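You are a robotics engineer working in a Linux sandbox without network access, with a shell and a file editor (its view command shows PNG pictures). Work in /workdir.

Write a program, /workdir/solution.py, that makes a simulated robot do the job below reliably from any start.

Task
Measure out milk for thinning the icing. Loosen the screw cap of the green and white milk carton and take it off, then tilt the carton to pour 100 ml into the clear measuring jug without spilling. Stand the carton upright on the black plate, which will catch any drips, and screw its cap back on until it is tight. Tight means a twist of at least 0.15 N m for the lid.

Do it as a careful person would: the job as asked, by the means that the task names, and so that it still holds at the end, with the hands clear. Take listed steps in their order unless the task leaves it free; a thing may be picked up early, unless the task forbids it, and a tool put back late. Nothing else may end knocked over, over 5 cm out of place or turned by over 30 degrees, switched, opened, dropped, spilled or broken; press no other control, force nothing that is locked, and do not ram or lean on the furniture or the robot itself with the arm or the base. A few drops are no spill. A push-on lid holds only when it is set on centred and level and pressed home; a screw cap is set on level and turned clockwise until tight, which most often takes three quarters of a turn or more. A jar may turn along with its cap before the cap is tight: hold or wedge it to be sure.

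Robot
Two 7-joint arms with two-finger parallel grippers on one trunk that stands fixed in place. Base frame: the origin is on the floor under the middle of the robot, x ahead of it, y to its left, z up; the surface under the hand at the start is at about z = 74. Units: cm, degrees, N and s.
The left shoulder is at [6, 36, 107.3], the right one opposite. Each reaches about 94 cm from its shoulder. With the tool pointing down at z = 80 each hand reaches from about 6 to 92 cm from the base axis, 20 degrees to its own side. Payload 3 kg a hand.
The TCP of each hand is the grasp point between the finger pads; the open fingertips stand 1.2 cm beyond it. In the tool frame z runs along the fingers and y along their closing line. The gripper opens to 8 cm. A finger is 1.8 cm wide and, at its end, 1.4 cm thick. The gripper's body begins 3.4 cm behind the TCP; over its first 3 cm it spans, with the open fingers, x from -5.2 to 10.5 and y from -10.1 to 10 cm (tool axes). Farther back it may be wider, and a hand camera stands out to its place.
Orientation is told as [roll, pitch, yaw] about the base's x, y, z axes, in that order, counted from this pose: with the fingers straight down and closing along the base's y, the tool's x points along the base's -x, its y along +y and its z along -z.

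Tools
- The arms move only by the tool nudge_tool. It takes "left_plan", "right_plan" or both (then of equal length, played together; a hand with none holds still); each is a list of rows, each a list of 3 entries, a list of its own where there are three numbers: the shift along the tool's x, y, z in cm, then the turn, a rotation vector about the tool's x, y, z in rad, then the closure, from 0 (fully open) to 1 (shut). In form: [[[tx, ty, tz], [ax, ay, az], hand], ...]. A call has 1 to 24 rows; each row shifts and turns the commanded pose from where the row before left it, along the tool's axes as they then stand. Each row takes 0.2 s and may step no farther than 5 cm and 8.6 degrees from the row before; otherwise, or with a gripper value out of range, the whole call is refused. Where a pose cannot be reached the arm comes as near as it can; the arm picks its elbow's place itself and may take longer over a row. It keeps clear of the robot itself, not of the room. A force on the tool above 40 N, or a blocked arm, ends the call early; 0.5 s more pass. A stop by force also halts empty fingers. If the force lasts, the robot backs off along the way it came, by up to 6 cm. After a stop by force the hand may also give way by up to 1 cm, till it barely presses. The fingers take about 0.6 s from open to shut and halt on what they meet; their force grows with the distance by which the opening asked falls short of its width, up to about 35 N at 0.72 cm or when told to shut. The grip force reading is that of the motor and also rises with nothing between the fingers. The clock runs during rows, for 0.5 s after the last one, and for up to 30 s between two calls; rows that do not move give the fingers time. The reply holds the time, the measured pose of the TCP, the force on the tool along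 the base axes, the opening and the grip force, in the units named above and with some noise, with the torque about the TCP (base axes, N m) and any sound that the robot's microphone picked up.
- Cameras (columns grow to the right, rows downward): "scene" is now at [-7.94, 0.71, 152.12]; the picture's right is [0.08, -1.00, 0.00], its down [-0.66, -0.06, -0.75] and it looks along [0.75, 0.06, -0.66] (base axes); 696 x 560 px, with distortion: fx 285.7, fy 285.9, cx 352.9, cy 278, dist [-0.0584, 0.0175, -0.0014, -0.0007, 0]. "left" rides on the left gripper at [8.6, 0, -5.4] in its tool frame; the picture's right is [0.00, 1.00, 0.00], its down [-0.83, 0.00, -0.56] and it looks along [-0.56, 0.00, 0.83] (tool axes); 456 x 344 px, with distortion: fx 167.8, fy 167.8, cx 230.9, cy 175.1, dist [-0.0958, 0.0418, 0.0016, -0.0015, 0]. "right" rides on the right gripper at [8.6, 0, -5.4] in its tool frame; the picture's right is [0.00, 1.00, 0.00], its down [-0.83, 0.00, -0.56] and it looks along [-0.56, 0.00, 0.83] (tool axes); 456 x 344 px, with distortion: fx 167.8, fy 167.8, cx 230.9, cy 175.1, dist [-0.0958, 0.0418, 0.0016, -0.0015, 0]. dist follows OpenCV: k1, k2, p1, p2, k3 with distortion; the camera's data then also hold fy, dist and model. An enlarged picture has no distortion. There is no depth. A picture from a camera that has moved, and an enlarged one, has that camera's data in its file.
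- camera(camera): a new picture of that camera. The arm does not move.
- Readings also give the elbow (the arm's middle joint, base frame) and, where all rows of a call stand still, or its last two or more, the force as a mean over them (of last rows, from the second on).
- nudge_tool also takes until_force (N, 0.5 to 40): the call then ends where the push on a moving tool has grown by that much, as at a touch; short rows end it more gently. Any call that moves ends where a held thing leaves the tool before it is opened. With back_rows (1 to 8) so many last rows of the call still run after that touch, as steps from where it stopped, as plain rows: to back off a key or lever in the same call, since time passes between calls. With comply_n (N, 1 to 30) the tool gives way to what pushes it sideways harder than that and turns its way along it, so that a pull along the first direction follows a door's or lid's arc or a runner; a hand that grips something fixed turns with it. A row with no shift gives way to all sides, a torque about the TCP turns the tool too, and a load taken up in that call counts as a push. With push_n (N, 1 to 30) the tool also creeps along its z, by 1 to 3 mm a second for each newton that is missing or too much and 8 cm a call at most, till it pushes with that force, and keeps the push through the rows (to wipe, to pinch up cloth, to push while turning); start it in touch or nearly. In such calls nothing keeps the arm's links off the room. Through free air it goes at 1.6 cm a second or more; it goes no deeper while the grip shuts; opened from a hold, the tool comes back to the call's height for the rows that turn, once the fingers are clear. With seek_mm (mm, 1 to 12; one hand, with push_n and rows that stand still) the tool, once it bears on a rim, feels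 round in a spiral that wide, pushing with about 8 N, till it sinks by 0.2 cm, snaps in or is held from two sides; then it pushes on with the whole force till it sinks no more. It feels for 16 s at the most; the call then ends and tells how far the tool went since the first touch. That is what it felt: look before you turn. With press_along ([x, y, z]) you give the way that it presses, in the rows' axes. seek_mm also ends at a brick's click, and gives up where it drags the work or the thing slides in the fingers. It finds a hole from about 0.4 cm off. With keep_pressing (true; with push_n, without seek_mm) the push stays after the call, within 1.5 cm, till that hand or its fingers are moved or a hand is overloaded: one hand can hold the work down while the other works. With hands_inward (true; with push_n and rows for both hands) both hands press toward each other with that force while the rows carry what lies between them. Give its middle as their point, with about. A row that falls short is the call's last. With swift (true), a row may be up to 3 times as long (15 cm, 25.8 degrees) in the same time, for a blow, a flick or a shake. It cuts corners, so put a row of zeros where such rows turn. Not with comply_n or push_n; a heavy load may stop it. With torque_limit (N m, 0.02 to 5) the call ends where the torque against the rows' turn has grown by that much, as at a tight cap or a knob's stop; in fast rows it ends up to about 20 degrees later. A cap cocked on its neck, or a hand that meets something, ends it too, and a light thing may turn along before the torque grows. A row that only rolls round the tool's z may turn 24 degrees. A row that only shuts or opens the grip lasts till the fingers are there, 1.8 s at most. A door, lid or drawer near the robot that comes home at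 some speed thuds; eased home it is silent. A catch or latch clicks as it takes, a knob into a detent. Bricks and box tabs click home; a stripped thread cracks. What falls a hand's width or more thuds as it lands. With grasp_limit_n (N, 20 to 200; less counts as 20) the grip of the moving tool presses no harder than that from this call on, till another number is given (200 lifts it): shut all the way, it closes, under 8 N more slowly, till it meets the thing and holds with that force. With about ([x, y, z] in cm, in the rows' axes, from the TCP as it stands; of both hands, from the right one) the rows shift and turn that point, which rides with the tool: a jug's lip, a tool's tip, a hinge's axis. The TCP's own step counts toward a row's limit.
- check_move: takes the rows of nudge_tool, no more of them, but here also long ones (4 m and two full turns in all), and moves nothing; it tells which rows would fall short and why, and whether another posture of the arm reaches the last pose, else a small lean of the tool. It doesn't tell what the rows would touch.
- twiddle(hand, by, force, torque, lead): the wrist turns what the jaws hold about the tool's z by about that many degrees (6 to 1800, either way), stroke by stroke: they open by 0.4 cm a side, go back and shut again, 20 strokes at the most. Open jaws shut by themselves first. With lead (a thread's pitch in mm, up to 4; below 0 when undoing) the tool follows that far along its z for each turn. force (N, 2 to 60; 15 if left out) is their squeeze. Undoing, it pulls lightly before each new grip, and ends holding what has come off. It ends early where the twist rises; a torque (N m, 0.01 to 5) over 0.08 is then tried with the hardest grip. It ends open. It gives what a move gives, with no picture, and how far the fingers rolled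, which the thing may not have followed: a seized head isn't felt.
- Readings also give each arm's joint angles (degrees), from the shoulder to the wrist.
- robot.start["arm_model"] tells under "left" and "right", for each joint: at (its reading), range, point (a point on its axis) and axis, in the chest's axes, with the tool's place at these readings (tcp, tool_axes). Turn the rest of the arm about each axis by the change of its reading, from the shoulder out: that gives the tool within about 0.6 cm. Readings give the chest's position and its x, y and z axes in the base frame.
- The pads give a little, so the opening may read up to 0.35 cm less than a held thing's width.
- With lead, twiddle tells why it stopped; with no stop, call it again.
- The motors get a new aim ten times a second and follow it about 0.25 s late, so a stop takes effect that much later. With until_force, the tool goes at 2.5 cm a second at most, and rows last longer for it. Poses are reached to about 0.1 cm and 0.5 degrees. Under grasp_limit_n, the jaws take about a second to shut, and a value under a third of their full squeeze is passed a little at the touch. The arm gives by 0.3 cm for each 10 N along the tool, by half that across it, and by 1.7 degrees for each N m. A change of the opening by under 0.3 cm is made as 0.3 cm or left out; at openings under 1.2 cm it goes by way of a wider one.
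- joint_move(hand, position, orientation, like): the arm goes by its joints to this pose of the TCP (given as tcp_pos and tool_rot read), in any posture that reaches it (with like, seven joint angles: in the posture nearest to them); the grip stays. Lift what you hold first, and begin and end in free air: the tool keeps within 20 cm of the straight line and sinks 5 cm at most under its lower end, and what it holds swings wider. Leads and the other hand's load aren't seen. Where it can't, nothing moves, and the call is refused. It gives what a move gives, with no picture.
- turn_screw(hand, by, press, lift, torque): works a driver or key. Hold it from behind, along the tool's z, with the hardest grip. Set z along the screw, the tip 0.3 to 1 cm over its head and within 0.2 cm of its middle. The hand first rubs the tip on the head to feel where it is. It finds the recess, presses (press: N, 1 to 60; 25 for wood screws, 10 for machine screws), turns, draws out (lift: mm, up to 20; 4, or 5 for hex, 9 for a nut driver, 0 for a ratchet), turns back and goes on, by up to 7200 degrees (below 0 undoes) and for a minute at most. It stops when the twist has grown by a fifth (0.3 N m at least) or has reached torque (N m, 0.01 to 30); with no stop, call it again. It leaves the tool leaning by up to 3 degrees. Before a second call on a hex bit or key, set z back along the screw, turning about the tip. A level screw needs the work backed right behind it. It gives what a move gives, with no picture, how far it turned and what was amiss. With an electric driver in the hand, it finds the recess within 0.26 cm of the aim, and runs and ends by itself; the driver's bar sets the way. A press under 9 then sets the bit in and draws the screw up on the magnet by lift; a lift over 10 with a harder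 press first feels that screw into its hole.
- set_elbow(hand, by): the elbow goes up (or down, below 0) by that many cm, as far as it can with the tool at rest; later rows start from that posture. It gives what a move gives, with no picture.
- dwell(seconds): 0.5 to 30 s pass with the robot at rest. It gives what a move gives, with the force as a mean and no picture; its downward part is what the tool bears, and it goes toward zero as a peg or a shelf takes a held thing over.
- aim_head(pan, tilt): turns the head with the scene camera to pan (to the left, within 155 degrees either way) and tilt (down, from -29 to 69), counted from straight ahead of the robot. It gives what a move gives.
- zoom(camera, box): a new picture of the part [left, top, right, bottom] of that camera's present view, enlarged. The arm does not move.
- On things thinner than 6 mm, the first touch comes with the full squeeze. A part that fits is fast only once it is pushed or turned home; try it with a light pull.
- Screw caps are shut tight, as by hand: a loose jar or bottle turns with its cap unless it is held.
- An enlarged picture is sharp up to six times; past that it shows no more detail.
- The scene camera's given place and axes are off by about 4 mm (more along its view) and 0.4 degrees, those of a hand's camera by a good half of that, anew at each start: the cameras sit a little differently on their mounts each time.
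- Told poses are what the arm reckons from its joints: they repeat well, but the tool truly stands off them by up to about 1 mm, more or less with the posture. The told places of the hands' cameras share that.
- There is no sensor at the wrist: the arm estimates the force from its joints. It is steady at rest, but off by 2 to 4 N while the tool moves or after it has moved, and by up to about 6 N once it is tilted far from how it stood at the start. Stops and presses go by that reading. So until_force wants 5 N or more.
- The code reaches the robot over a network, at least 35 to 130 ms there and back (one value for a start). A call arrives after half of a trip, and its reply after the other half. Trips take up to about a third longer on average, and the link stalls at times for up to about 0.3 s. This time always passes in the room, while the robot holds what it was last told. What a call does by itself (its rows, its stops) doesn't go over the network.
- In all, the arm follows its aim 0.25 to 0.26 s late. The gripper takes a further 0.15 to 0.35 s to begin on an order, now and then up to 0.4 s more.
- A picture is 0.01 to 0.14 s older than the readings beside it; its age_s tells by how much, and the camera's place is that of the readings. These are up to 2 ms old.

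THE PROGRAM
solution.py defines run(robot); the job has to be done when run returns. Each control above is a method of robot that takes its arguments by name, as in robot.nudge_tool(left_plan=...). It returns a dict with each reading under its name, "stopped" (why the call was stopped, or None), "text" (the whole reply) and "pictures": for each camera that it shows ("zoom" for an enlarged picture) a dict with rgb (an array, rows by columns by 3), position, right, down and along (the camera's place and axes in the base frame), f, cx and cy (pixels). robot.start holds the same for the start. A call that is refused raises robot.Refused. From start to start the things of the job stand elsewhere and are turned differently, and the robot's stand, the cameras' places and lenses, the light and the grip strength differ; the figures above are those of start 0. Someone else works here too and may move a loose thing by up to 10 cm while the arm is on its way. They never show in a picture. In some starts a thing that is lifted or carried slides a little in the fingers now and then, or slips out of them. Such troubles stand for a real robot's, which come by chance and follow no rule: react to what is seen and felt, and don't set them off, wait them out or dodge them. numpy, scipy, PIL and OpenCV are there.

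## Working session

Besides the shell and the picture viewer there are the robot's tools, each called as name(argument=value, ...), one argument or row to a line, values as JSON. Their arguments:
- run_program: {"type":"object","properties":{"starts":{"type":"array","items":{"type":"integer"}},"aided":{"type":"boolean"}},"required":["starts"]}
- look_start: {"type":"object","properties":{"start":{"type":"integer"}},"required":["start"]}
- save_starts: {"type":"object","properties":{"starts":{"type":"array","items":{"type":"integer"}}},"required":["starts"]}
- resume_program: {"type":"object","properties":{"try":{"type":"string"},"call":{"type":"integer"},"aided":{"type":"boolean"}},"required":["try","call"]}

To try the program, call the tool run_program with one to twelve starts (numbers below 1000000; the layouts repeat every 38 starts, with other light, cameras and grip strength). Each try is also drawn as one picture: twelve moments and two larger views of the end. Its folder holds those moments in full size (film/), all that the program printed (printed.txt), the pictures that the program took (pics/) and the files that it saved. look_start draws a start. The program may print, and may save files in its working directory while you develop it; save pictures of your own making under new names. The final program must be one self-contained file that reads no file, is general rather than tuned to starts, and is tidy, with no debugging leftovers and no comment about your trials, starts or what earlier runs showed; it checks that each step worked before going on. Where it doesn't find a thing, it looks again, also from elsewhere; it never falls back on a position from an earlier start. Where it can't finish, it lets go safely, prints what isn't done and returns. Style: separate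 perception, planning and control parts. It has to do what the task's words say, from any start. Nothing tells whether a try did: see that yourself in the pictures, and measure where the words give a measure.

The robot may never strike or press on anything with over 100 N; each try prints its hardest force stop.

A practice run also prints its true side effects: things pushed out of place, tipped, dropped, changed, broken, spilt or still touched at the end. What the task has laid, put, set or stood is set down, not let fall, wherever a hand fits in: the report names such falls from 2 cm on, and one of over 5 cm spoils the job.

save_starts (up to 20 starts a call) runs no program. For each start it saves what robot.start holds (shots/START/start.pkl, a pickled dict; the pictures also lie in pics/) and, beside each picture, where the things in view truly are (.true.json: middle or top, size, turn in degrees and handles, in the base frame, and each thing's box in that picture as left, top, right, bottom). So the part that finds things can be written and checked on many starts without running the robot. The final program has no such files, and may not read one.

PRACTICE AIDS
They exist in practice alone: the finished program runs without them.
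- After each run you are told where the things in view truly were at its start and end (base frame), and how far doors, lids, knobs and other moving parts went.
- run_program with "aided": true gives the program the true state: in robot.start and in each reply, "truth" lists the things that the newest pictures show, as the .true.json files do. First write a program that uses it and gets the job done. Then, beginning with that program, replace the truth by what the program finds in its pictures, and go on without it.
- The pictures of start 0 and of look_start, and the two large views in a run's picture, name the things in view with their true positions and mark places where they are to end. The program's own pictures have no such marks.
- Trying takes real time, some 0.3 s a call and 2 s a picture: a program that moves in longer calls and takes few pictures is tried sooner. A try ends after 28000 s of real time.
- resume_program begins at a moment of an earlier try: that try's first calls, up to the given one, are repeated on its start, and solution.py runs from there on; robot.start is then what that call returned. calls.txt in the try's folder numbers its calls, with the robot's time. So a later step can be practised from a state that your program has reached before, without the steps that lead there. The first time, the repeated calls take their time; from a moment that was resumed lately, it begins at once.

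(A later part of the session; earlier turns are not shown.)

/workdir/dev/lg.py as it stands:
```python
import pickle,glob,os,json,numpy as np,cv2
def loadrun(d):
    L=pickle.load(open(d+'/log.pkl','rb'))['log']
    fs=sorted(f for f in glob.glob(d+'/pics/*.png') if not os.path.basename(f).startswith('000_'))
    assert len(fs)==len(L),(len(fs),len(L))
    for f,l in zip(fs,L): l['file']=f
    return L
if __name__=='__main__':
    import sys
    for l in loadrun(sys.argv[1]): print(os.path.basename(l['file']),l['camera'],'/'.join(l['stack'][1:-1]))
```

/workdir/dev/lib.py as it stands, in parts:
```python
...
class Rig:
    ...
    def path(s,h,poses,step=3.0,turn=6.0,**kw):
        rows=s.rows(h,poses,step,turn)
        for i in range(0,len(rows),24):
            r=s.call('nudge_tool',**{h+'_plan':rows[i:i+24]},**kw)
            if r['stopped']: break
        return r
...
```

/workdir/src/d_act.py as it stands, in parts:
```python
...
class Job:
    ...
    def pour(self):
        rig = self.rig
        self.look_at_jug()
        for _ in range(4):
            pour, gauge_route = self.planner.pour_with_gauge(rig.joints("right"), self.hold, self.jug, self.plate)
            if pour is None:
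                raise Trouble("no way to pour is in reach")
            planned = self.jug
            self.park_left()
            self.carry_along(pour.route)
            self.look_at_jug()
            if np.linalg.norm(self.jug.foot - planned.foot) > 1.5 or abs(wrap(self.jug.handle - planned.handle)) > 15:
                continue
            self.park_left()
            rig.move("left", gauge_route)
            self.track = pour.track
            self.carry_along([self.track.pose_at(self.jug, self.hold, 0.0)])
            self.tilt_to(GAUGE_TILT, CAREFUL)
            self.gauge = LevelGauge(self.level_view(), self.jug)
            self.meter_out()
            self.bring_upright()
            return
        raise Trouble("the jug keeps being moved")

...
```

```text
...................................................................................................................................................................................................................................................................................................................................................................................................................................................................................................................................................................................................................................................................................................................................................................................................................................................................................................................................................................................................................................................................................................................................................................................................................................................................................................................................................................................................................................................................................................................................................................................................................................................................................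.................................................................................................................................................................................................................................................................................................................................................................................................................................................................................................
END [] 101 ml at 87.6 336.9

start 29: the program ran to its end; ended at 340 s after 238 calls; force stops 0; side effects: none; picture: runs/013_start29/film.png
truly, at the start (base frame, cm): milk carton middle [62.8, -5.4, 85.6], turned -177.0 degrees; measuring jug middle [64.0, -46.8, 81.2], turned -28.0 degrees; side plate middle [74.0, 19.0, 75.0], turned 90.0 degrees; lid middle [62.8, -5.4, 97.1], turned -178.0 degrees
truly, at the end (base frame, cm): milk carton middle [73.5, 19.0, 86.3], turned -177.0 degrees; measuring jug middle [64.0, -46.8, 81.2], turned -27.0 degrees; side plate middle [74.0, 19.0, 75.0], turned 90.0 degrees; lid middle [73.5, 19.0, 97.7], turned 97.0 degrees; teaspoon middle [68.0, 33.5, 74.7], turned -180.0 degrees; teaspoon middle [66.2, 37.1, 74.7], turned 178.0 degrees
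right [64.48, 18.47, 83.84] q [  60   60  -11   81 -117   61  -29] F [1.4, 1.3, 1.9] M [-0.15, 0.47, 0.0] o 8.0 
    nudge_tool 339.5 right [64.47, 18.38, 113.96] q [  60   30  -12   90 -110   50  -51] F [1.0, 0.2, 1.8] M [-0.07, 0.43, 0.2] o 8.0 
 339.5 look_at_carton Carton(foot=array([73.5, 19. , 74.6]), yaw=-177.0) TRUE milk [73.5, 19.0] y-177 t0 z[74.6, 97.9]
DONE
............................................................................................................................................................................................................................................................................................................................................................................................................................................................................................................................................................................................................................................................................................................................................................................................................................................................................................................................................................................................................................................................................................................................................................................................................................................................................................................................................................................................................................................................................................................................................................................................................................................................................................................................................................................................................................................................................................................................................................................................................................................................................................................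........................................................................
END [] 98 ml at 87.5 339.5

start 33: the program ran to its end; ended at 246 s after 185 calls; force stops 0; side effects: milk is still touched; milk/cap is still touched; picture: runs/013_start33/film.png
truly, at the start (base frame, cm): milk carton middle [57.6, -5.9, 85.6], turned 61.0 degrees; measuring jug middle [59.8, -36.3, 81.2], turned 16.0 degrees; side plate middle [80.4, 19.7, 75.0], turned 3.0 degrees; lid middle [57.6, -5.9, 97.1], turned 61.0 degrees
truly, at the end (base frame, cm): milk carton middle [78.5, 18.3, 86.3], turned 110.0 degrees; measuring jug middle [59.8, -36.3, 81.2], turned 16.0 degrees; side plate middle [80.4, 19.7, 75.0], turned 3.0 degrees; lid middle [78.4, 20.4, 113.8], turned -81.0 degrees; pan of teal food paint middle [98.4, 15.0, 74.7], turned 78.0 degrees; wiping cloth middle [84.2, -1.3, 74.1], its own corners [[92.6, -10.2, 74.2], [93.1, 6.7, 74.2], [76.3, 7.4, 74.1], [75.8, -9.5, 74.1]], 100% lying open; pan of yellow food paint middle [97.8, 29.7, 74.7], turned 115.0 degrees; teaspoon middle [63.0, 33.5, 74.7], turned -180.0 degrees; pan of pink food paint middle [101.0, 23.2, 74.7], turned 98.0 degrees; side plate middle [83.0, 44.0, 75.0], turned 90.0 degrees; teaspoon middle [61.2, 37.1, 74.7], turned 178.0 degrees; teaspoon middle [63.4, 40.7, 74.7], turned 176.0 degrees; empty baking case middle [99.6, 46.8, 75.5], turned 90.0 degrees; round iced biscuit middle [113.8, 16.6, 74.5], turned 90.0 degrees; baking case of sugar pearls middle [91.2, -16.7, 75.5], turned 90.0 degrees; biscuit tray middle [114.5, 26.0, 74.3], turned 90.0 degrees
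left hand out of reach, approached as far as the arm can: row 6 (row 6: joint 1 at its end (1 is at the shoulder); short by 1.1 cm and 1.0 degrees)']
!! find_neck Trouble('the left arm did not get through: it fell 2.2 cm and 2 degrees short')
Not done: screw the cap on tight (the left arm did not get through: it fell 2.2 cm and 2 degrees short)
.....................................................................................................................................................................................................................................................................................................................................................................................................................................................................................................................................................................................................................................................................................................................................................................................................................................................................................................................................................................................................................................................................................................................................................................................................................................................................................................................................................................................................................................................................................................................................................................................................................................................................................................................................................................................................................................................................................................................................................................................................................................................................................................................................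...............................................
END ['screw the cap on tight'] 105 ml at 84.4 246.2

start 7: the program ran to its end; ended at 303 s after 194 calls; force stops 0; side effects: none; picture: runs/013_start7/film.png
truly, at the start (base frame, cm): milk carton middle [64.9, -1.9, 85.6], turned 73.0 degrees; measuring jug middle [53.6, -35.7, 81.2], turned 172.0 degrees; side plate middle [64.0, 19.0, 75.0], turned 90.0 degrees; lid middle [64.9, -1.9, 97.1], turned 73.0 degrees
truly, at the end (base frame, cm): milk carton middle [64.0, 19.0, 86.3], turned 90.0 degrees; measuring jug middle [53.6, -35.7, 81.2], turned 172.0 degrees; side plate middle [64.0, 19.0, 75.0], turned 90.0 degrees; lid middle [64.0, 19.0, 97.7], turned 110.0 degrees; teaspoon middle [58.0, 33.5, 74.7], turned -180.0 degrees; teaspoon middle [56.2, 37.1, 74.7], turned 178.0 degrees
 [54.59, 19.19, 83.11] q [  69   56   -9   92 -108   70  -28] F [0.8, -1.1, -0.6] M [0.01, 0.15, -0.01] o 7.94 
    nudge_tool 302.9 right [54.7, 19.04, 114.03] q [  69   22  -10  102 -105   63  -52] F [-0.2, -1.2, -2.7] M [-0.02, -0.13, 0.08] o 7.94 
 302.9 look_at_carton Carton(foot=array([64. , 19. , 74.6]), yaw=90.0) TRUE milk [64.0, 19.0] y90 t0 z[74.6, 97.9]
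DONE
....................................................................................................................................................................................................................................................................................................................................................................................................................................................................................................................................................................................................................................................................................................................................................................................................................................................................................................................................................................................................................................................................................................................................................................................................................................................................................................................................................................................................................................................................................................................................................................................................................................................................................................................................................................................................................................................................................................................................................................................................................................................................................................................................................................................
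END [] 97 ml at 81.5 302.9
```

```bash
cd /workdir; for s in 2 9; do echo == $s; grep -v 'read \|^\.\.\.' runs/013_start$s/printed.txt | cut -c1-260 | tail -22; done; echo; echo == 33;  grep -v 'read \|^\.\.\.' runs/013_start33/printed.txt | grep 'left' | cut -c1-130
```

```text
== 2
  27.4 grasp_carton Carton(foot=array([56.6, -0.8, 74. ]), yaw=np.float64(-2.0)) h-2 8.5 -> True 6.85 TRUE milk [56.6, -0.7] y-2 t0 z[74.0, 97.3]
    nudge_tool 31.4 left [56.68, -0.76, 114.09] q [13 13 25 93 -6 75 14] F [-0.7, 1.2, -1.0] M [-0.16, 0.11, 0.09] o 8.0 
    nudge_tool 33.0 left [56.59, -0.83, 103.63] q [ 14  16  24 104  -7  62  15] F [0.0, 0.3, 2.1] M [-0.02, 0.1, 0.04] o 8.0 
    nudge_tool 37.0 left [56.57, -0.84, 103.63] q [  4  18  36 103 -12  62 -82] F [-0.6, 0.3, 1.0] M [0.08, -0.01, -0.01] o 8.0 
  37.0 find_neck [56.6 -0.7 97.6] TRUE milk [56.6, -0.7] y-2 t0 z[74.0, 97.3]; lid [56.6, -0.7] y-2 t0 z[96.6, 97.7]
    nudge_tool 39.5 left [56.63, -0.79, 97.69] q [  3  23  36 107 -17  56 -79] F [-0.5, 0.3, 1.5] M [0.19, 0.02, 0.15] o 8.0 
    nudge_tool 41.5 left [56.62, -0.78, 97.69] q [  3  23  36 107 -17  56 -79] F [-0.78, 0.58, 1.55] M [0.21, 0.05, 0.12] o 2.61 
    nudge_tool 74.6 left [56.72, -0.66, 104.5] q [ 29  15   8 103  -2  63 102] F [0.3, -0.3, -1.1] M [0.14, 0.13, -0.23] o 2.61 
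    nudge_tool 79.2 left [56.72, -0.64, 104.56] q [ 18  16  20 103  -6  63 -17] F [0.3, 1.5, 0.5] M [-0.07, 0.05, 0.02] o 2.61 
  79.2 uncap off_at 24.53 TRUE milk [56.6, -0.7] y-2 t0 z[74.0, 97.3]; lid [56.7, -0.5] y-110 t0 z[103.4, 104.5]
    nudge_tool 81.9 left [64.68, -2.37, 118.2] q [ 14  25  23  71  -1  79 -53] F [0.9, 2.4, -0.3] M [-0.3, 0.33, 0.01] o 2.61 
  81.9 look_at_jug Jug(foot=array([ 65.29, -18.84,  74.  ]), handle=83.0) TRUE meas [65.5, -17.1] y83 t0 z[74.0, 88.5]
  81.9 pour_with_gauge side -1 heading -77 detour 0.0
    nudge_tool 84.3 left [64.67, -2.37, 118.21] q [ 14  25  23  71  -1  79 -53] F [0.87, 2.47, -0.32] M [-0.3, 0.34, 0.02] o 2.61 
    nudge_tool 88.5 left [32.98, 50.06, 120.02] q [-22 -47  -4 140  -3  86 -24] F [2.1, 0.0, 0.0] M [0.15, 0.04, -0.06] o 2.61 
    nudge_tool 91.1 right [53.84, -4.22, 87.36] q [  67   34  -15  129 -109   76  -14] F [-1.1, 1.7, 2.5] M [0.52, -0.02, -0.03] o 6.94 
!! check_hold Slipped()
    nudge_tool 92.1 left [33.02, 50.03, 120.03] q [-22 -46  -4 140  -3  86 -24] F [1.56, 0.44, 0.43] M [0.06, 0.07, 0.14] o 2.61 
    nudge_tool 93.1 left [33.02, 50.03, 120.03] q [-22 -46  -4 140  -3  86 -24] F [1.6, 0.5, 0.4] M [0.06, 0.06, 0.15] o 2.61 
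!! shift_carton Trouble('there is no free spot for the carton')
Not done: pour 100 ml, stand the carton on the plate, screw the cap on tight (there is no free spot for the carton)
END ['pour 100 ml', 'stand the carton on the plate', 'screw the cap on tight'] 0 ml at 45.0 93.1
== 9
 167.0 check_hold foot [-8.51  0.    0.49] pivot 0.0 tilt 78.5 F [0.6, -1.7, -12.1] M [0.1, 0.05, 0.24] TRUE milk [59.1, -34.8] y156 t78 z[87.3, 98.9]
    nudge_tool 172.3 right [59.87, -31.83, 92.46] q [  47   19  -29  146 -134   71   74] F [0.6, -1.1, -12.4] M [0.04, 0.08, 0.22] o 6.84 
 172.3 check_hold foot [-8.48  0.    0.49] pivot 0.0 tilt 79.5 F [0.6, -1.1, -12.4] M [0.04, 0.08, 0.22] TRUE milk [59.1, -34.9] y157 t80 z[87.5, 98.6]
    nudge_tool 177.1 right [59.9, -31.77, 92.64] q [  47   18  -28  146 -134   72   74] F [0.2, -1.2, -12.4] M [0.08, 0.07, 0.32] o 6.84 
 177.1 check_hold foot [-8.52  0.    0.49] pivot 0.0 tilt 80.5 F [0.2, -1.2, -12.4] M [0.08, 0.07, 0.32] TRUE milk [59.1, -34.8] y157 t80 z[87.8, 98.5]
    nudge_tool 190.8 right [59.92, -31.79, 92.66] q [  47   18  -28  146 -134   71   75] F [-0.1, -1.1, -12.3] M [0.07, 0.04, 0.22] o 6.84 
 190.8 check_hold foot [-8.53  0.    0.49] pivot 0.0 tilt 81.5 F [-0.1, -1.1, -12.3] M [0.07, 0.04, 0.22] TRUE milk [59.1, -34.8] y157 t81 z[87.9, 98.3]
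    nudge_tool 197.7 right [59.94, -31.72, 92.8] q [  47   18  -28  146 -134   71   75] F [-0.7, -1.3, -11.3] M [0.12, 0.13, 0.34] o 6.84 
 197.7 check_hold foot [-8.47  0.    0.49] pivot 0.0 tilt 82.4 F [-0.7, -1.3, -11.3] M [0.12, 0.13, 0.34] TRUE milk [59.1, -34.8] y156 t82 z[88.2, 98.2]
    nudge_tool 203.9 right [59.94, -31.71, 92.8] q [  47   18  -28  146 -134   71   75] F [-0.6, -1.2, -11.0] M [0.13, 0.13, 0.3] o 6.84 
 203.9 check_hold foot [-8.46  0.    0.49] pivot 0.0 tilt 82.7 F [-0.6, -1.2, -11.0] M [0.13, 0.13, 0.3] TRUE milk [59.1, -34.8] y156 t82 z[88.2, 98.2]
    nudge_tool 210.3 right [59.9, -31.73, 92.88] q [  47   18  -28  146 -134   71   76] F [0.3, -2.0, -11.6] M [0.13, 0.04, 0.36] o 6.84 
 210.3 check_hold foot [-8.5   0.    0.49] pivot 0.0 tilt 82.9 F [0.3, -2.0, -11.6] M [0.13, 0.04, 0.36] TRUE milk [59.1, -34.8] y157 t83 z[88.4, 98.1]
    nudge_tool 213.8 right [59.81, -31.91, 92.09] q [  49   20  -30  146 -133   71   70] F [0.1, -0.9, -11.0] M [0.05, 0.13, 0.22] o 6.84 
 217.4 meter_out 112.3 ml at 82.9
    nudge_tool 221.7 right [62.68, -25.66, 87.18] q [  56   35  -30  134 -123   68   12] F [-1.3, -3.7, -9.9] M [-0.05, 0.21, 0.5] o 6.84 
    nudge_tool 223.5 right [63.01, -24.53, 87.04] q [  58   36  -31  132 -121   66   -4] F [-0.9, -1.7, -10.8] M [-0.11, 0.18, 0.32] o 6.84 
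    nudge_tool 224.7 right [64.16, -21.78, 86.96] q [  58   37  -30  128 -118   66   -7] F [-1.1, -1.6, -10.2] M [-0.11, 0.04, 0.31] o 6.84 
    nudge_tool 227.5 left [58.69, 1.11, 114.29] q [ 70   5 -47 112  55  57 -93] F [-0.7, 0.1, 1.3] M [0.02, -0.04, 0.0] o 0.0 ['heard: thud', 'stopped in row 10 (left hand): the held thing left the tool; the commanded pose is now the measured one']
!! look_at_plate Trouble('the left arm did not get through: stopped in row 10 (left hand): the held thing left the tool; the commanded pose is now the measured one')
Not done: stand the carton on the plate, screw the cap on tight (the left arm did not get through: stopped in row 10 (left hand): the held thing left the tool; the commanded pose is now the measured one)
END ['stand the carton on the plate', 'screw the cap on tight'] 112 ml at 82.9 227.5

== 33
    nudge_tool 3.7 left [47.92, 18.13, 121.59] q [ 24 -28  -3 130   9  63 -36] F [2.8, 0.7, -0.2] M [0.11, 0.19, -0.25] o 8.0 
    nudge_tool 7.0 left [47.94, 18.12, 121.58] q [ 24 -28  -3 130   9  63 -36] F [2.59, 1.58, -0.56] M [-0.04, 0.19, -0.13] o 8.0 
    nudge_tool 9.8 left [32.96, 50.01, 120.04] q [ -7 -49 -14 140 -10  87 -16] F [0.4, -0.6, 1.0] M [0.21, 0.03, -0.16] o 8.0 
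    nudge_tool 31.1 left [57.61, -5.91, 113.87] q [21 21 22 82 -8 79 15] F [0.5, -0.8, -0.1] M [0.07, 0.31, -0.06] o 8.0 
    nudge_tool 32.7 left [57.57, -5.88, 103.59] q [21 23 21 94 -9 65 15] F [-0.3, 0.4, 0.5] M [0.11, 0.01, -0.02] o 8.0 
    nudge_tool 36.7 left [57.59, -5.85, 103.64] q [ 10  26  35  93 -16  66 -80] F [-0.3, -1.0, 0.1] M [0.17, 0.02, -0.08] o 8.0 
    nudge_tool 39.3 left [57.63, -5.86, 97.68] q [ 10  30  34  97 -19  59 -79] F [0.5, 0.1, 1.0] M [0.05, 0.09, 0.02] o 8.0 
    nudge_tool 41.0 left [57.62, -5.86, 97.67] q [ 10  30  34  97 -19  59 -79] F [0.33, 0.26, 1.02] M [0.06, 0.1, 0.01] o 2.64 
    nudge_tool 74.1 left [57.57, -5.83, 104.55] q [ 36  22   3  93  -1  66 101] F [0.8, 0.4, -0.6] M [-0.05, 0.02, -0.05] o 2.64 
    nudge_tool 78.7 left [57.62, -5.91, 104.58] q [ 24  23  18  92  -8  66 -16] F [0.2, -0.1, 0.9] M [0.18, -0.01, -0.11] o 2.64 
    nudge_tool 81.3 left [53.64, -20.7, 118.24] q [ 34  33  24  60  -9  79 -20] F [0.2, -0.3, 0.5] M [0.12, 0.02, -0.08] o 2.64 
    nudge_tool 83.5 left [53.62, -20.69, 118.27] q [ 34  33  24  60  -9  79 -21] F [0.28, -0.05, 0.39] M [0.09, 0.0, -0.07] o 2.64
    nudge_tool 88.4 left [32.99, 49.95, 120.19] q [ -9 -48 -12 140  -9  87 -16] F [0.6, -0.7, -0.9] M [0.16, 0.02, 0.02] o 2.64 
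    nudge_tool 97.7 left [62.61, -9.17, 119.98] q [ 29  27   7  66  16  78 -67] F [1.5, 2.2, 0.6] M [-0.18, 0.01, -0.06] o 2.64 
    nudge_tool 98.7 left [62.64, -9.18, 119.94] q [ 29  27   7  66  16  78 -67] F [1.81, 2.0, 0.75] M [-0.17, 0.02, -0.01] o 2.64 
    nudge_tool 101.1 left [62.64, -9.11, 120.04] q [ 32  27   2  66  18  78 -21] F [1.7, -0.2, -0.2] M [0.04, 0.0, -0.08] o 2.64 
    nudge_tool 105.5 left [32.73, 49.84, 120.14] q [  2 -51 -19 140 -15  90 -10] F [-0.7, -2.2, 0.1] M [0.33, -0.01, -0.12] o 2.64
    nudge_tool 108.6 left [51.03, 16.75, 115.69] q [ 55 -29 -36 139  25  44 -58] F [1.0, 1.4, -1.5] M [-0.37, -0.08, -0.11] o 2.64
    nudge_tool 111.8 left [58.12, 3.74, 88.36] q [  67   36  -50  120  100   70 -135] F [1.7, 1.7, -0.5] M [-0.21, 0.11, -0.19] o 
    nudge_tool 220.4 left [75.33, 22.92, 115.68] q [ 40  50 -63  49  40 104 -37] F [0.8, -0.8, -0.2] M [0.22, 0.05, 0.01] o 2.64 
    nudge_tool 221.9 left [75.34, 22.93, 115.69] q [ 40  50 -63  50  40 104 -37] F [0.81, -0.86, -0.11] M [0.25, 0.05, -0.01] o 2.
    nudge_tool 225.5 left [33.01, 49.91, 120.03] q [ 106   57 -151  139   24   94  -56] F [1.0, 0.4, -0.8] M [0.21, 0.0, -0.04] o 
    nudge_tool 236.6 left [78.25, 36.61, 117.75] q [ 149  -46 -122   51  -32   96  -70] F [-0.2, -0.8, 0.3] M [0.13, -0.05, -0.17]
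    nudge_tool 246.2 left [78.37, 20.39, 114.36] q [164 -64 -93  44 -68 106 -63] F [0.2, -1.1, -1.4] M [0.27, 0.2, 0.06] o 2.64 ['
!! find_neck Trouble('the left arm did not get through: it fell 2.2 cm and 2 degrees short')
Not done: screw the cap on tight (the left arm did not get through: it fell 2.2 cm and 2 degrees short)
```

```bash
cd /workdir; for s in 0 1 3 9 10 18 20 29 33 7; do echo == $s; grep ' read ' runs/013_start$s/printed.txt | awk '{printf "%s/%s/%s ", $6,$3,$8}' | cut -c1-1500; echo; grep 'twiddle' runs/013_start$s/printed.txt | sed 's/.* M /M /'; grep 'recap\|uncap\|cap in hand' runs/013_start$s/printed.txt | cut -c1-200; done
```

```text
== 0
56.37/0.0/-10.24 56.37/0.0/-10.23 63.38/0.0/-11.07 63.38/0.0/-11.1 68.07/0.0/-9.49 68.07/0.0/-9.51 71.38/0.0/-9.84 71.38/0.0/-9.83 73.85/0.0/-9.99 73.85/0.0/-10.0 75.74/0.0/-9.78 75.74/0.0/-9.79 77.24/0.0/-9.29 77.24/0.0/-9.3 78.47/0.0/-10.1 78.47/0.0/-10.11 79.49/0.0/-10.18 79.49/23.9/-10.17 79.49/6.0/-10.17 79.49/25.4/-10.13 80.49/30.0/-9.88 80.49/28.4/-9.86 80.49/26.9/-9.85 81.49/33.0/-9.85 81.49/37.5/-9.78 81.49/49.6/-9.71 81.49/54.1/-9.66 81.49/57.2/-9.67 81.49/58.7/-9.73 81.49/57.2/-9.7 82.27/77.0/-9.66 82.27/77.0/-9.62 82.27/80.0/-9.59 82.27/86.1/-9.56 82.27/86.1/-9.5 82.27/87.7/-9.46 82.50/90.7/-9.23 82.50/93.8/-9.19 82.50/95.3/-9.15 82.50/96.9/-9.13 74.50/93.8/-9.26 82.71/0.0/-8.42 82.71/0.0/-8.37 83.73/0.0/-8.31 83.73/0.0/-8.24 84.74/0.0/-7.52 84.74/0.0/-7.48 85.76/0.0/-8.27 85.76/0.0/-8.16 86.79/0.0/-8.26 86.79/0.0/-8.14 87.81/0.0/-7.15 87.81/0.0/-7.04 88.84/0.0/-8.15 88.84/0.0/-8.01 89.86/0.0/-6.99 89.86/0.0/-6.92 90.89/0.0/-7.03 90.89/0.0/-6.92 91.92/0.0/-7.06 91.92/0.0/-6.96 92.94/0.0/-5.6 92.94/0.0/-5.47 93.97/0.0/-4.92 93.97/0.0/-4.83 94.99/0.0/-4.97 94.99/0.0/-4.86 96.03/0.0/-4.96 96.03/0.0/-4.84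 97.00/0.0/-3.93 97.00/0.0/-3.85 

M [-0.16, 0.24, 0.01] o 2.64 ['fingers rolled: -371.0', 'strokes: 4', 'stopped: it has come off its thread and is still held']
  81.9 uncap off_at 24.47 TRUE milk [56.0, -3.6] y13 t0 z[74.0, 97.3]; lid [56.0, -3.5] y-88 t0 z[103.3, 104.4]
== 1
56.37/0.0/-6.76 56.37/0.0/-6.75 63.38/0.0/-7.81 63.38/0.0/-7.82 68.07/0.0/-6.79 68.07/0.0/-6.8 71.38/0.0/-9.24 71.38/0.0/-9.26 73.85/0.0/-7.06 73.85/0.0/-7.06 75.74/0.0/-6.9 75.74/0.0/-6.91 77.24/0.0/-6.99 77.24/0.0/-6.99 78.47/0.0/-8.68 78.47/0.0/-8.68 79.49/0.0/-10.12 79.49/0.0/-10.08 80.49/0.0/-8.69 80.49/0.0/-8.7 81.49/0.0/-8.33 81.49/0.0/-8.33 82.50/0.0/-6.92 82.50/0.0/-6.92 83.51/0.0/-7.82 83.51/0.0/-7.82 84.52/0.0/-7.81 84.52/0.0/-7.8 85.54/0.0/-5.7 85.54/1.5/-5.63 86.56/19.4/-7.34 86.56/23.9/-7.28 86.56/33.0/-7.22 86.56/36.0/-7.17 86.56/37.5/-7.12 86.56/40.5/-7.09 86.56/40.5/-7.08 86.56/42.0/-7.08 87.59/60.2/-5.32 87.59/63.2/-5.23 87.59/63.2/-5.15 87.59/73.9/-5.1 87.59/77.0/-5.09 87.59/78.5/-5.04 87.59/84.6/-5.0 87.59/81.5/-4.99 87.93/86.1/-6.51 87.93/87.7/-6.48 87.93/89.2/-6.46 87.93/89.2/-6.44 88.15/95.3/-4.88 88.15/90.7/-4.88 88.37/0.0/-6.28 88.37/0.0/-6.28 89.39/0.0/-5.47 89.39/0.0/-5.4 90.42/0.0/-5.57 90.42/0.0/-5.47 91.45/0.0/-6.39 91.45/0.0/-6.29 92.47/0.0/-5.45 92.47/0.0/-5.37 93.50/0.0/-2.68 93.50/0.0/-2.56 94.52/0.0/-4.51 94.52/0.0/-4.42 95.54/0.0/-5.68 95.54/0.0/-5.58 96.75/0.0/-5.19 96.75/0.0/-5.09 97.00/0.0/-4.07 97.00/0.0/-4.0 

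M [0.23, -0.07, -0.13] o 2.62 ['fingers rolled: -371.0', 'strokes: 4', 'stopped: it has come off its thread and is still held']
 118.1 uncap off_at 24.56 TRUE milk [60.0, -8.0] y78 t0 z[74.0, 97.3]; lid [59.9, -8.0] y-31 t0 z[103.4, 104.5]
== 3
56.37/0.0/-11.51 56.37/0.0/-11.5 63.38/0.0/-9.43 63.38/0.0/-9.44 68.07/0.0/-10.17 68.07/0.0/-10.18 71.38/0.0/-10.91 71.38/0.0/-10.92 73.85/0.0/-11.08 73.85/0.0/-11.05 75.74/0.0/-10.1 75.74/0.0/-10.09 77.24/0.0/-9.04 77.24/0.0/-9.03 78.47/0.0/-9.63 78.47/0.0/-9.63 79.49/0.0/-9.77 79.49/0.0/-9.76 80.49/0.0/-10.12 80.49/0.0/-10.13 81.49/0.0/-10.5 81.49/0.0/-10.47 82.50/0.0/-11.12 82.50/0.0/-11.1 83.51/0.0/-10.38 83.51/0.0/-10.39 84.52/0.0/-10.49 84.52/60.2/-10.46 84.52/0.0/-10.43 85.54/23.9/-9.82 85.54/40.5/-9.75 85.54/40.5/-9.69 85.54/46.5/-9.65 85.54/39.0/-9.6 86.56/64.8/-9.11 86.56/69.3/-9.02 86.56/77.0/-8.96 86.56/80.0/-8.93 86.56/78.5/-8.89 86.96/90.7/-8.87 86.96/87.7/-8.84 86.96/90.7/-8.83 87.18/96.9/-8.94 79.18/104.6/-9.14 

M [-0.16, -0.14, -0.11] o 2.64 ['fingers rolled: -371.0', 'strokes: 4', 'stopped: it has come off its thread and is still held']
M [0.05, -0.12, -0.04] o 4.14 ['fingers rolled: 262.0', 'strokes: 4', 'stopped: the twist at the wrist rose to the torque asked for']
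 136.7 uncap off_at 24.56 TRUE milk [59.9, -7.9] y167 t0 z[74.0, 97.3]; lid [60.0, -7.8] y61 t1 z[103.4, 104.5]
  cap in hand [0.   0.02 0.86]
 356.4 recap  TRUE milk [58.0, 12.6] y179 t0 z[74.6, 97.9]; lid [58.0, 12.6] y-138 t0 z[97.2, 98.3]
== 9
56.37/0.0/-12.91 56.37/0.0/-12.93 63.38/0.0/-12.49 63.38/0.0/-12.5 68.07/0.0/-11.07 68.07/0.0/-11.08 71.38/0.0/-11.21 71.38/0.0/-11.22 73.85/0.0/-12.01 73.85/0.0/-11.99 75.74/0.0/-12.01 75.74/0.0/-12.03 77.24/0.0/-12.08 77.24/0.0/-12.07 78.47/0.0/-12.06 78.47/0.0/-12.05 79.49/0.0/-12.34 79.49/0.0/-12.31 80.49/7.5/-12.34 80.49/20.9/-12.29 80.49/28.4/-12.25 80.49/31.5/-12.2 80.49/40.5/-12.14 80.49/37.5/-12.12 80.49/39.0/-12.09 81.49/51.1/-12.39 81.49/49.6/-12.34 81.49/52.6/-12.28 82.36/81.5/-11.27 82.36/77.0/-11.19 82.36/80.0/-11.14 82.72/95.3/-11.04 82.72/90.7/-11.0 82.72/95.3/-10.98 82.94/106.1/-11.51 74.94/112.3/-10.88 

M [0.16, 0.13, -0.08] o 2.64 ['fingers rolled: -371.0', 'strokes: 4', 'stopped: it has come off its thread and is still held']
  81.8 uncap off_at 24.44 TRUE milk [60.0, -0.3] y152 t0 z[74.0, 97.3]; lid [60.0, -0.3] y47 t0 z[103.2, 104.3]
== 10
56.37/0.0/-11.4 56.37/0.0/-11.41 63.38/0.0/-10.08 63.38/0.0/-10.07 68.07/0.0/-11.28 68.07/0.0/-11.28 71.38/0.0/-10.13 71.38/0.0/-10.15 73.85/0.0/-11.19 73.85/0.0/-11.19 75.74/0.0/-10.75 75.74/0.0/-10.7 77.24/0.0/-10.73 77.24/0.0/-10.73 78.47/0.0/-10.42 78.47/0.0/-10.4 79.49/0.0/-9.25 79.49/0.0/-9.26 80.49/0.0/-11.01 80.49/0.0/-11.01 81.49/0.0/-10.98 81.49/0.0/-10.95 82.50/28.4/-11.58 82.50/31.5/-11.49 82.50/40.5/-11.43 82.50/51.1/-11.36 82.50/54.1/-11.32 82.50/54.1/-11.27 82.50/54.1/-11.27 83.34/69.3/-11.11 83.34/70.9/-11.03 83.34/78.5/-10.98 83.34/75.4/-10.92 83.34/86.1/-10.91 83.34/89.2/-10.88 83.34/87.7/-10.85 83.57/89.2/-10.06 83.57/95.3/-10.03 83.57/96.9/-10.04 75.57/96.9/-9.99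 

M [-0.01, -0.11, -0.17] o 2.65 ['fingers rolled: -371.0', 'strokes: 4', 'stopped: it has come off its thread and is still held']
M [-0.07, -0.19, -0.03] o 4.16 ['fingers rolled: 260.0', 'strokes: 4', 'stopped: the twist at the wrist rose to the torque asked for']
 111.9 uncap off_at 24.65 TRUE milk [62.0, -4.0] y170 t0 z[74.0, 97.3]; lid [62.0, -4.0] y62 t1 z[103.4, 104.5]
  cap in hand [-0.02  0.    0.66]
 324.6 recap  TRUE milk [62.8, 18.2] y180 t0 z[74.6, 97.9]; lid [62.8, 18.2] y-152 t0 z[97.2, 98.3]
== 18
56.37/0.0/-11.36 56.37/0.0/-11.35 63.38/0.0/-10.77 63.38/0.0/-10.76 68.07/0.0/-11.19 68.07/0.0/-11.18 71.38/0.0/-11.49 71.38/0.0/-11.45 73.85/0.0/-11.6 73.85/0.0/-11.61 75.74/0.0/-11.23 75.74/0.0/-11.24 77.24/0.0/-11.58 77.24/0.0/-11.62 78.47/0.0/-11.19 78.47/0.0/-11.2 79.49/0.0/-10.88 79.49/0.0/-10.9 80.49/0.0/-11.33 80.49/0.0/-11.31 81.49/0.0/-11.21 81.49/0.0/-11.19 82.50/0.0/-11.13 82.50/0.0/-11.13 83.51/0.0/-11.44 83.51/0.0/-11.44 84.52/3.0/-11.22 84.52/0.0/-11.25 85.54/25.4/-10.82 85.54/42.0/-10.7 85.54/39.0/-10.69 85.54/40.5/-10.69 86.56/58.7/-10.05 86.56/63.2/-10.0 86.56/89.2/-9.95 86.56/86.1/-9.87 86.56/84.6/-9.86 86.85/87.7/-10.22 86.85/90.7/-10.18 86.85/93.8/-10.15 86.85/96.9/-10.11 78.85/101.5/-10.66 

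M [0.33, -0.07, -0.07] o 2.6 ['fingers rolled: -371.0', 'strokes: 4', 'stopped: it has come off its thread and is still held']
M [0.27, 0.11, 0.04] o 4.14 ['fingers rolled: 428.0', 'strokes: 6', 'stopped: the twist at the wrist rose to the torque asked for']
 116.7 uncap off_at 24.55 TRUE milk [59.8, -8.2] y78 t0 z[74.0, 97.3]; lid [59.9, -8.2] y-31 t0 z[103.3, 104.4]
  cap in hand [0.01 0.04 0.89]
 426.5 recap  TRUE milk [55.1, 15.7] y92 t0 z[74.6, 98.0]; lid [55.1, 15.6] y-60 t0 z[97.2, 98.3]
== 20
56.37/0.0/-11.15 56.37/0.0/-11.14 63.38/0.0/-9.64 63.38/0.0/-9.64 68.07/0.0/-9.35 68.07/0.0/-9.32 71.38/0.0/-9.93 71.38/0.0/-9.95 73.85/0.0/-9.05 73.85/0.0/-9.05 75.74/0.0/-10.46 75.74/0.0/-10.45 77.24/0.0/-9.97 77.24/0.0/-10.0 78.47/0.0/-10.12 78.47/0.0/-10.12 79.49/0.0/-9.3 79.49/0.0/-9.29 80.49/0.0/-11.25 80.49/0.0/-11.22 81.49/0.0/-9.54 81.49/0.0/-9.54 82.50/0.0/-9.39 82.50/0.0/-9.37 83.51/0.0/-9.72 83.51/0.0/-9.7 84.52/0.0/-10.03 84.52/0.0/-9.98 85.54/19.4/-10.35 85.54/25.4/-10.28 85.54/33.0/-10.21 85.54/39.0/-10.2 85.54/40.5/-10.18 85.54/40.5/-10.19 86.56/57.2/-9.74 86.56/58.7/-9.71 86.56/72.4/-9.67 86.56/61.7/-9.63 86.56/70.9/-9.59 87.11/69.3/-9.91 87.11/83.1/-9.87 87.11/83.1/-9.82 87.11/84.6/-9.78 87.39/92.3/-9.07 87.39/93.8/-9.07 87.39/95.3/-9.04 87.39/95.3/-9.03 87.61/103.0/-7.92 79.61/101.5/-8.13 

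M [-0.01, -0.03, 0.07] o 2.62 ['fingers rolled: -371.0', 'strokes: 4', 'stopped: it has come off its thread and is still held']
M [0.06, -0.01, 0.1] o 4.14 ['fingers rolled: 254.0', 'strokes: 5', 'stopped: the twist at the wrist rose to the torque asked for']
  80.0 uncap off_at 24.63 TRUE milk [62.6, -6.3] y5 t0 z[74.0, 97.3]; lid [62.6, -6.3] y-104 t0 z[103.3, 104.4]
  cap in hand [ 0.03 -0.04  0.77]
 325.5 recap  TRUE milk [60.9, 16.3] y0 t0 z[74.6, 97.9]; lid [60.9, 16.3] y41 t0 z[97.2, 98.3]
== 29
56.37/0.0/-7.31 56.37/0.0/-7.31 63.38/0.0/-6.61 63.38/0.0/-6.62 68.07/0.0/-7.37 68.07/0.0/-7.3 71.38/0.0/-8.54 71.38/0.0/-8.55 73.85/0.0/-7.49 73.85/0.0/-7.49 75.74/0.0/-6.36 75.74/0.0/-6.33 77.24/0.0/-7.03 77.24/0.0/-7.02 78.47/0.0/-7.09 78.47/0.0/-7.11 79.49/0.0/-6.98 79.49/0.0/-6.98 80.49/0.0/-7.75 80.49/0.0/-7.76 81.49/0.0/-7.49 81.49/0.0/-7.47 82.50/0.0/-5.89 82.50/0.0/-5.89 83.51/0.0/-5.4 83.51/0.0/-5.37 84.52/0.0/-5.01 84.52/0.0/-5.01 85.54/10.4/-6.84 85.54/23.9/-6.76 85.54/33.0/-6.7 85.54/33.0/-6.65 85.54/45.0/-6.64 85.54/46.5/-6.63 85.54/45.0/-6.63 86.56/48.1/-6.04 86.56/64.8/-6.0 86.56/61.7/-5.96 86.56/61.7/-5.95 87.28/80.0/-6.2 87.28/80.0/-6.14 87.28/87.7/-6.12 87.28/87.7/-6.12 87.28/90.7/-6.11 87.28/90.7/-6.08 87.28/92.3/-6.07 87.49/96.9/-5.09 79.49/98.4/-5.92 

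M [0.19, -0.03, 0.06] o 2.61 ['fingers rolled: -371.0', 'strokes: 4', 'stopped: it has come off its thread and is still held']
M [-0.01, 0.08, -0.11] o 4.13 ['fingers rolled: 373.0', 'strokes: 4', 'stopped: the twist at the wrist rose to the torque asked for']
  81.0 uncap off_at 24.68 TRUE milk [62.8, -5.4] y-177 t0 z[74.0, 97.3]; lid [62.8, -5.3] y76 t1 z[103.4, 104.5]
  cap in hand [ 0.09 -0.07  1.01]
 324.1 recap  TRUE milk [73.5, 19.0] y-177 t0 z[74.6, 97.9]; lid [73.5, 19.0] y97 t0 z[97.2, 98.3]
== 33
56.37/0.0/-9.9 56.37/0.0/-9.92 63.38/0.0/-11.49 63.38/0.0/-11.48 68.07/0.0/-10.53 68.07/0.0/-10.52 71.38/0.0/-11.01 71.38/0.0/-10.95 73.85/0.0/-11.65 73.85/0.0/-11.67 75.74/0.0/-10.39 75.74/0.0/-10.35 77.24/0.0/-10.55 77.24/0.0/-10.54 78.47/0.0/-11.02 78.47/0.0/-11.02 79.49/0.0/-11.87 79.49/0.0/-11.86 80.49/0.0/-12.09 80.49/0.0/-12.09 81.49/0.0/-11.75 81.49/0.0/-11.71 82.50/9.0/-12.02 82.50/30.0/-11.97 82.50/26.9/-11.91 82.50/28.4/-11.89 83.51/43.5/-11.91 83.51/54.1/-11.84 83.51/55.6/-11.81 83.51/54.1/-11.8 84.35/73.9/-10.68 84.35/84.6/-10.62 84.35/87.7/-10.54 84.35/87.7/-10.51 84.35/98.4/-10.45 76.35/104.6/-8.52 

M [0.08, -0.02, -0.19] o 2.64 ['fingers rolled: -371.0', 'strokes: 4', 'stopped: it has come off its thread and is still held']
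  78.7 uncap off_at 24.61 TRUE milk [57.6, -5.8] y61 t0 z[74.0, 97.3]; lid [57.6, -5.9] y-48 t0 z[103.4, 104.6]
== 7
56.37/0.0/-12.59 56.37/0.0/-12.6 63.38/0.0/-12.9 63.38/0.0/-12.9 68.07/0.0/-11.92 68.07/0.0/-11.92 71.38/0.0/-12.66 71.38/0.0/-12.66 73.85/0.0/-12.75 73.85/0.0/-12.75 75.74/0.0/-12.94 75.74/0.0/-12.94 77.24/0.0/-12.18 77.24/0.0/-12.19 78.47/0.0/-12.95 78.47/0.0/-12.95 79.49/14.9/-12.61 79.49/28.4/-12.56 79.49/30.0/-12.52 79.49/34.5/-12.49 79.49/30.0/-12.5 80.49/52.6/-11.12 80.49/61.7/-11.06 80.49/61.7/-11.0 80.49/66.3/-10.96 80.49/66.3/-10.92 80.49/64.8/-10.91 81.13/80.0/-11.14 81.13/83.1/-11.1 81.13/78.5/-11.09 81.52/93.8/-11.64 81.52/96.9/-11.57 73.52/96.9/-9.53 

M [-0.09, 0.09, -0.08] o 2.64 ['fingers rolled: -371.0', 'strokes: 4', 'stopped: it has come off its thread and is still held']
M [-0.07, 0.15, -0.1] o 4.16 ['fingers rolled: 285.0', 'strokes: 4', 'stopped: the twist at the wrist rose to the torque asked for']
  81.4 uncap off_at 24.54 TRUE milk [64.9, -1.9] y73 t0 z[74.0, 97.3]; lid [64.8, -1.8] y-35 t0 z[103.3, 104.5]
  cap in hand [0.05 0.07 0.5 ]
 291.6 recap  TRUE milk [64.1, 19.0] y90 t0 z[74.6, 97.9]; lid [64.1, 19.0] y110 t0 z[97.2, 98.3]
```

```bash
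cd /workdir; cat > dev/g2.py <<'E'
import sys; sys.path.insert(0,'dev')
from lg import *
import re
ims=[]
for s in (0,1,3,9,10,18,20,29,33,7):
    d='runs/013_start%d'%s; L=[l for l in loadrun(d) if 'level_view' in l['stack']]
    rd=[float(x.split()[2]) for x in open(d+'/printed.txt') if ' read ' in x]
    k=max(i for i,r in enumerate(rd) if r>0)
    m=min(i for i,r in enumerate(rd) if r>45)
    for i in (0,m+1,k+1 if s>1 else k+2):
        im=cv2.imread(L[i]['file'])[::-1,::-1]; im=cv2.resize(im,(456,344))[40:260,70:386].copy(); cv2.putText(im,'%d %s %s'%(s,L[i]['file'][-12:-9],rd[i-1] if i else ''),(4,16),0,.5,(0,0,255),1); ims.append(im)
cv2.imwrite('tmp/m1.png',np.vstack([np.hstack(ims[i:i+6]) for i in range(0,30,6)]))
E
python3 dev/g2.py; cat runs/013_start0/pics/$(ls runs/013_start0/pics | grep zoom.json | tail -1)
```

```text
{"position": [76.3, 14.07, 84.54], "right": [0.9121, -0.4099, -0.003], "down": [-0.0276, -0.0688, 0.9973], "along": [-0.409, -0.9095, -0.0741], "f": 989.8, "cx": 226.9, "cy": 345.3, "age_s": 0.033}
```

View /workdir/tmp/m1.png

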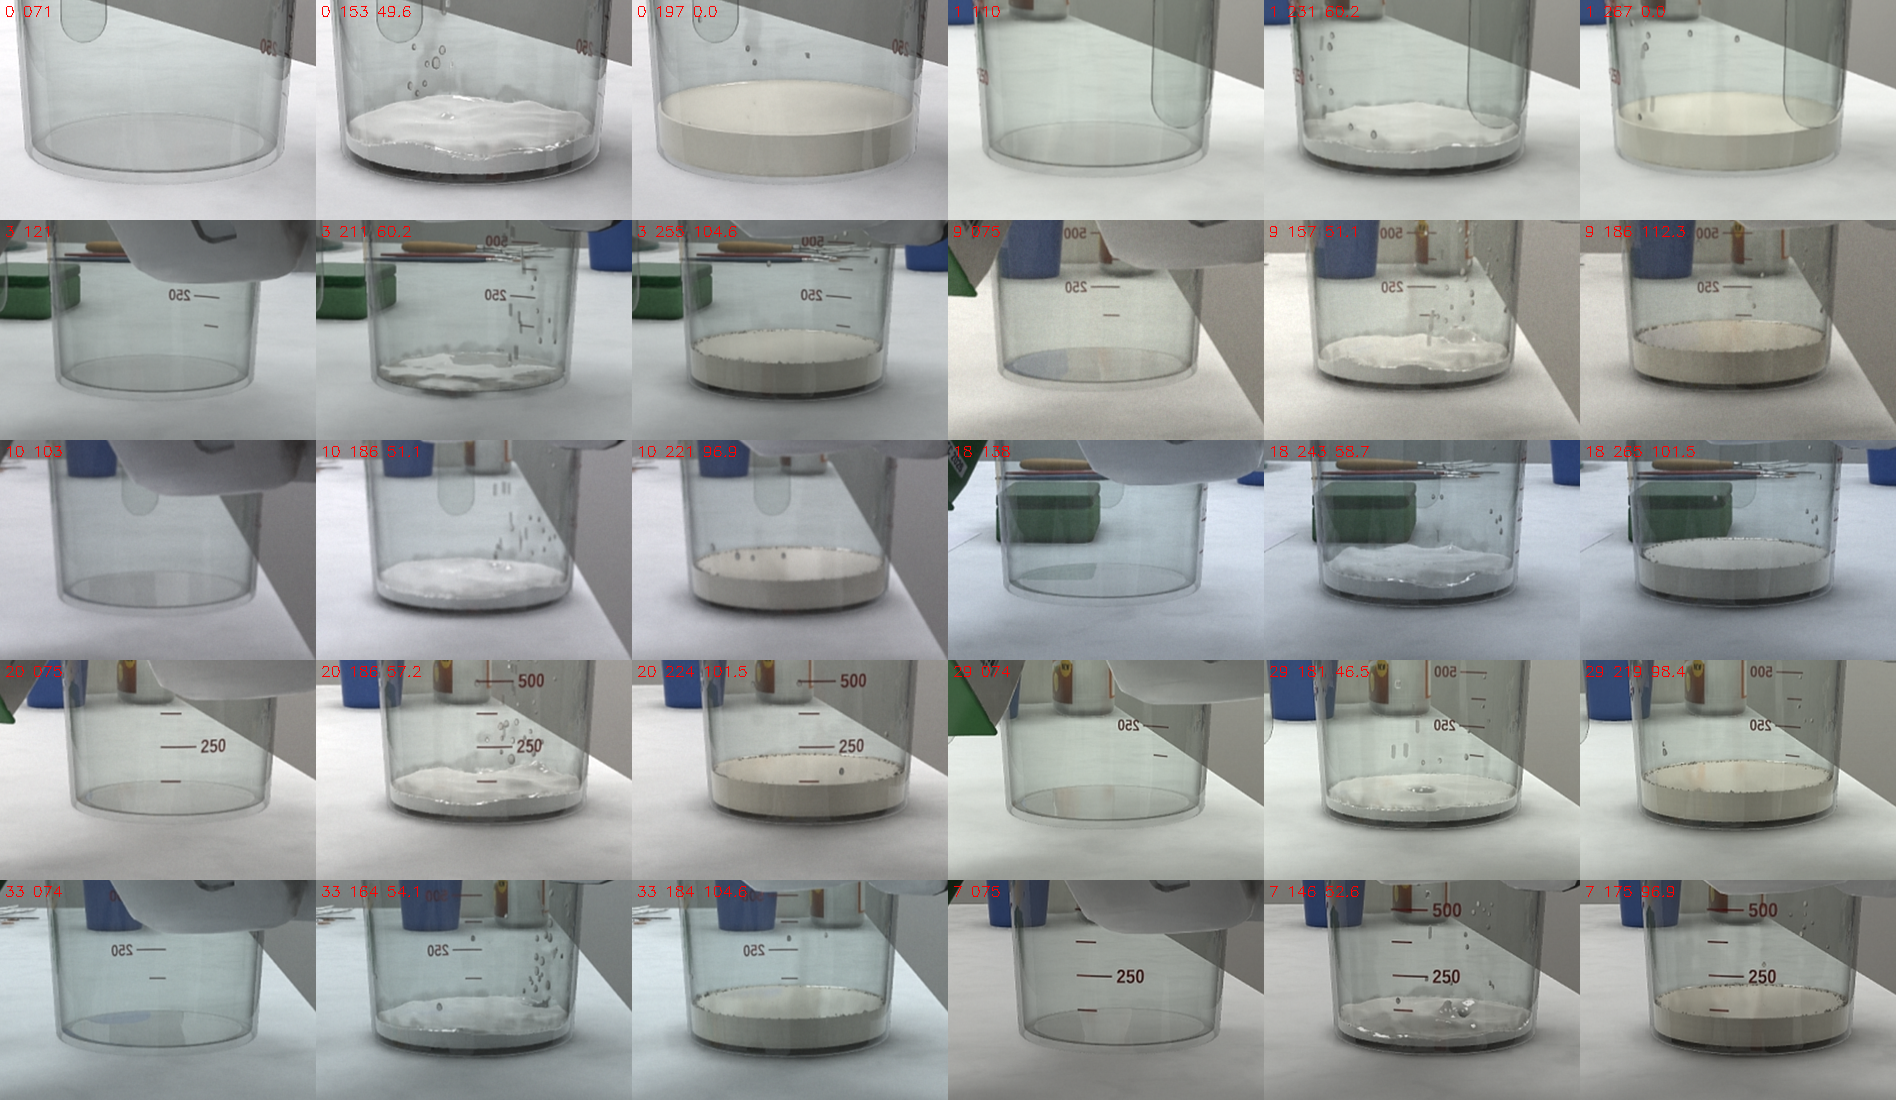

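```bash
cd /workdir; cat > dev/g2.py <<'E'
import sys; sys.path.insert(0,'dev')
from lg import *
ims=[]
for s in (0,1):
    d='runs/013_start%d'%s; L=[l for l in loadrun(d) if 'level_view' in l['stack']]
    rd=[float(x.split()[2]) for x in open(d+'/printed.txt') if ' read ' in x]
    k=max(i for i,r in enumerate(rd) if r>0)
    for i in range(k-2,k+10):
        im=cv2.imread(L[i]['file'])[::-1,::-1]; im=cv2.resize(im,(456,344))[40:260,70:386].copy(); cv2.putText(im,'%d %s %s t%.1f tilt %.1f'%(s,L[i]['file'][-12:-9],rd[i-1] if i else '',L[i]['t'],L[i]['tilt']),(4,16),0,.5,(0,0,255),1); ims.append(im)
cv2.imwrite('tmp/m1.png',np.vstack([np.hstack(ims[i:i+6]) for i in range(0,24,6)]))
E
python3 dev/g2.py; grep check_hold runs/013_start0/printed.txt | cut -c1-60 | head -12
```

```text
  93.6 check_hold foot [-8.49  0.    0.53] pivot -0.0 tilt 0
 111.6 check_hold foot [-8.48  0.    0.53] pivot -0.0 tilt 0
 113.6 check_hold foot [-8.49  0.    0.53] pivot -0.0 tilt 1
 115.5 check_hold foot [-8.74  0.    0.53] pivot -0.0 tilt 3
 117.4 check_hold foot [-8.81  0.    0.53] pivot -0.0 tilt 4
 120.5 check_hold foot [-8.74  0.    0.53] pivot -0.0 tilt 5
 126.8 check_hold foot [-8.8   0.    0.53] pivot -0.0 tilt 6
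 132.9 check_hold foot [-8.81  0.    0.53] pivot -0.0 tilt 6
 139.1 check_hold foot [-8.84  0.    0.53] pivot -0.0 tilt 7
 144.8 check_hold foot [-8.77  0.    0.53] pivot -0.0 tilt 7
 150.6 check_hold foot [-8.81  0.    0.53] pivot -0.0 tilt 7
 155.9 check_hold foot [-8.75  0.    0.53] pivot -0.0 tilt 7
```

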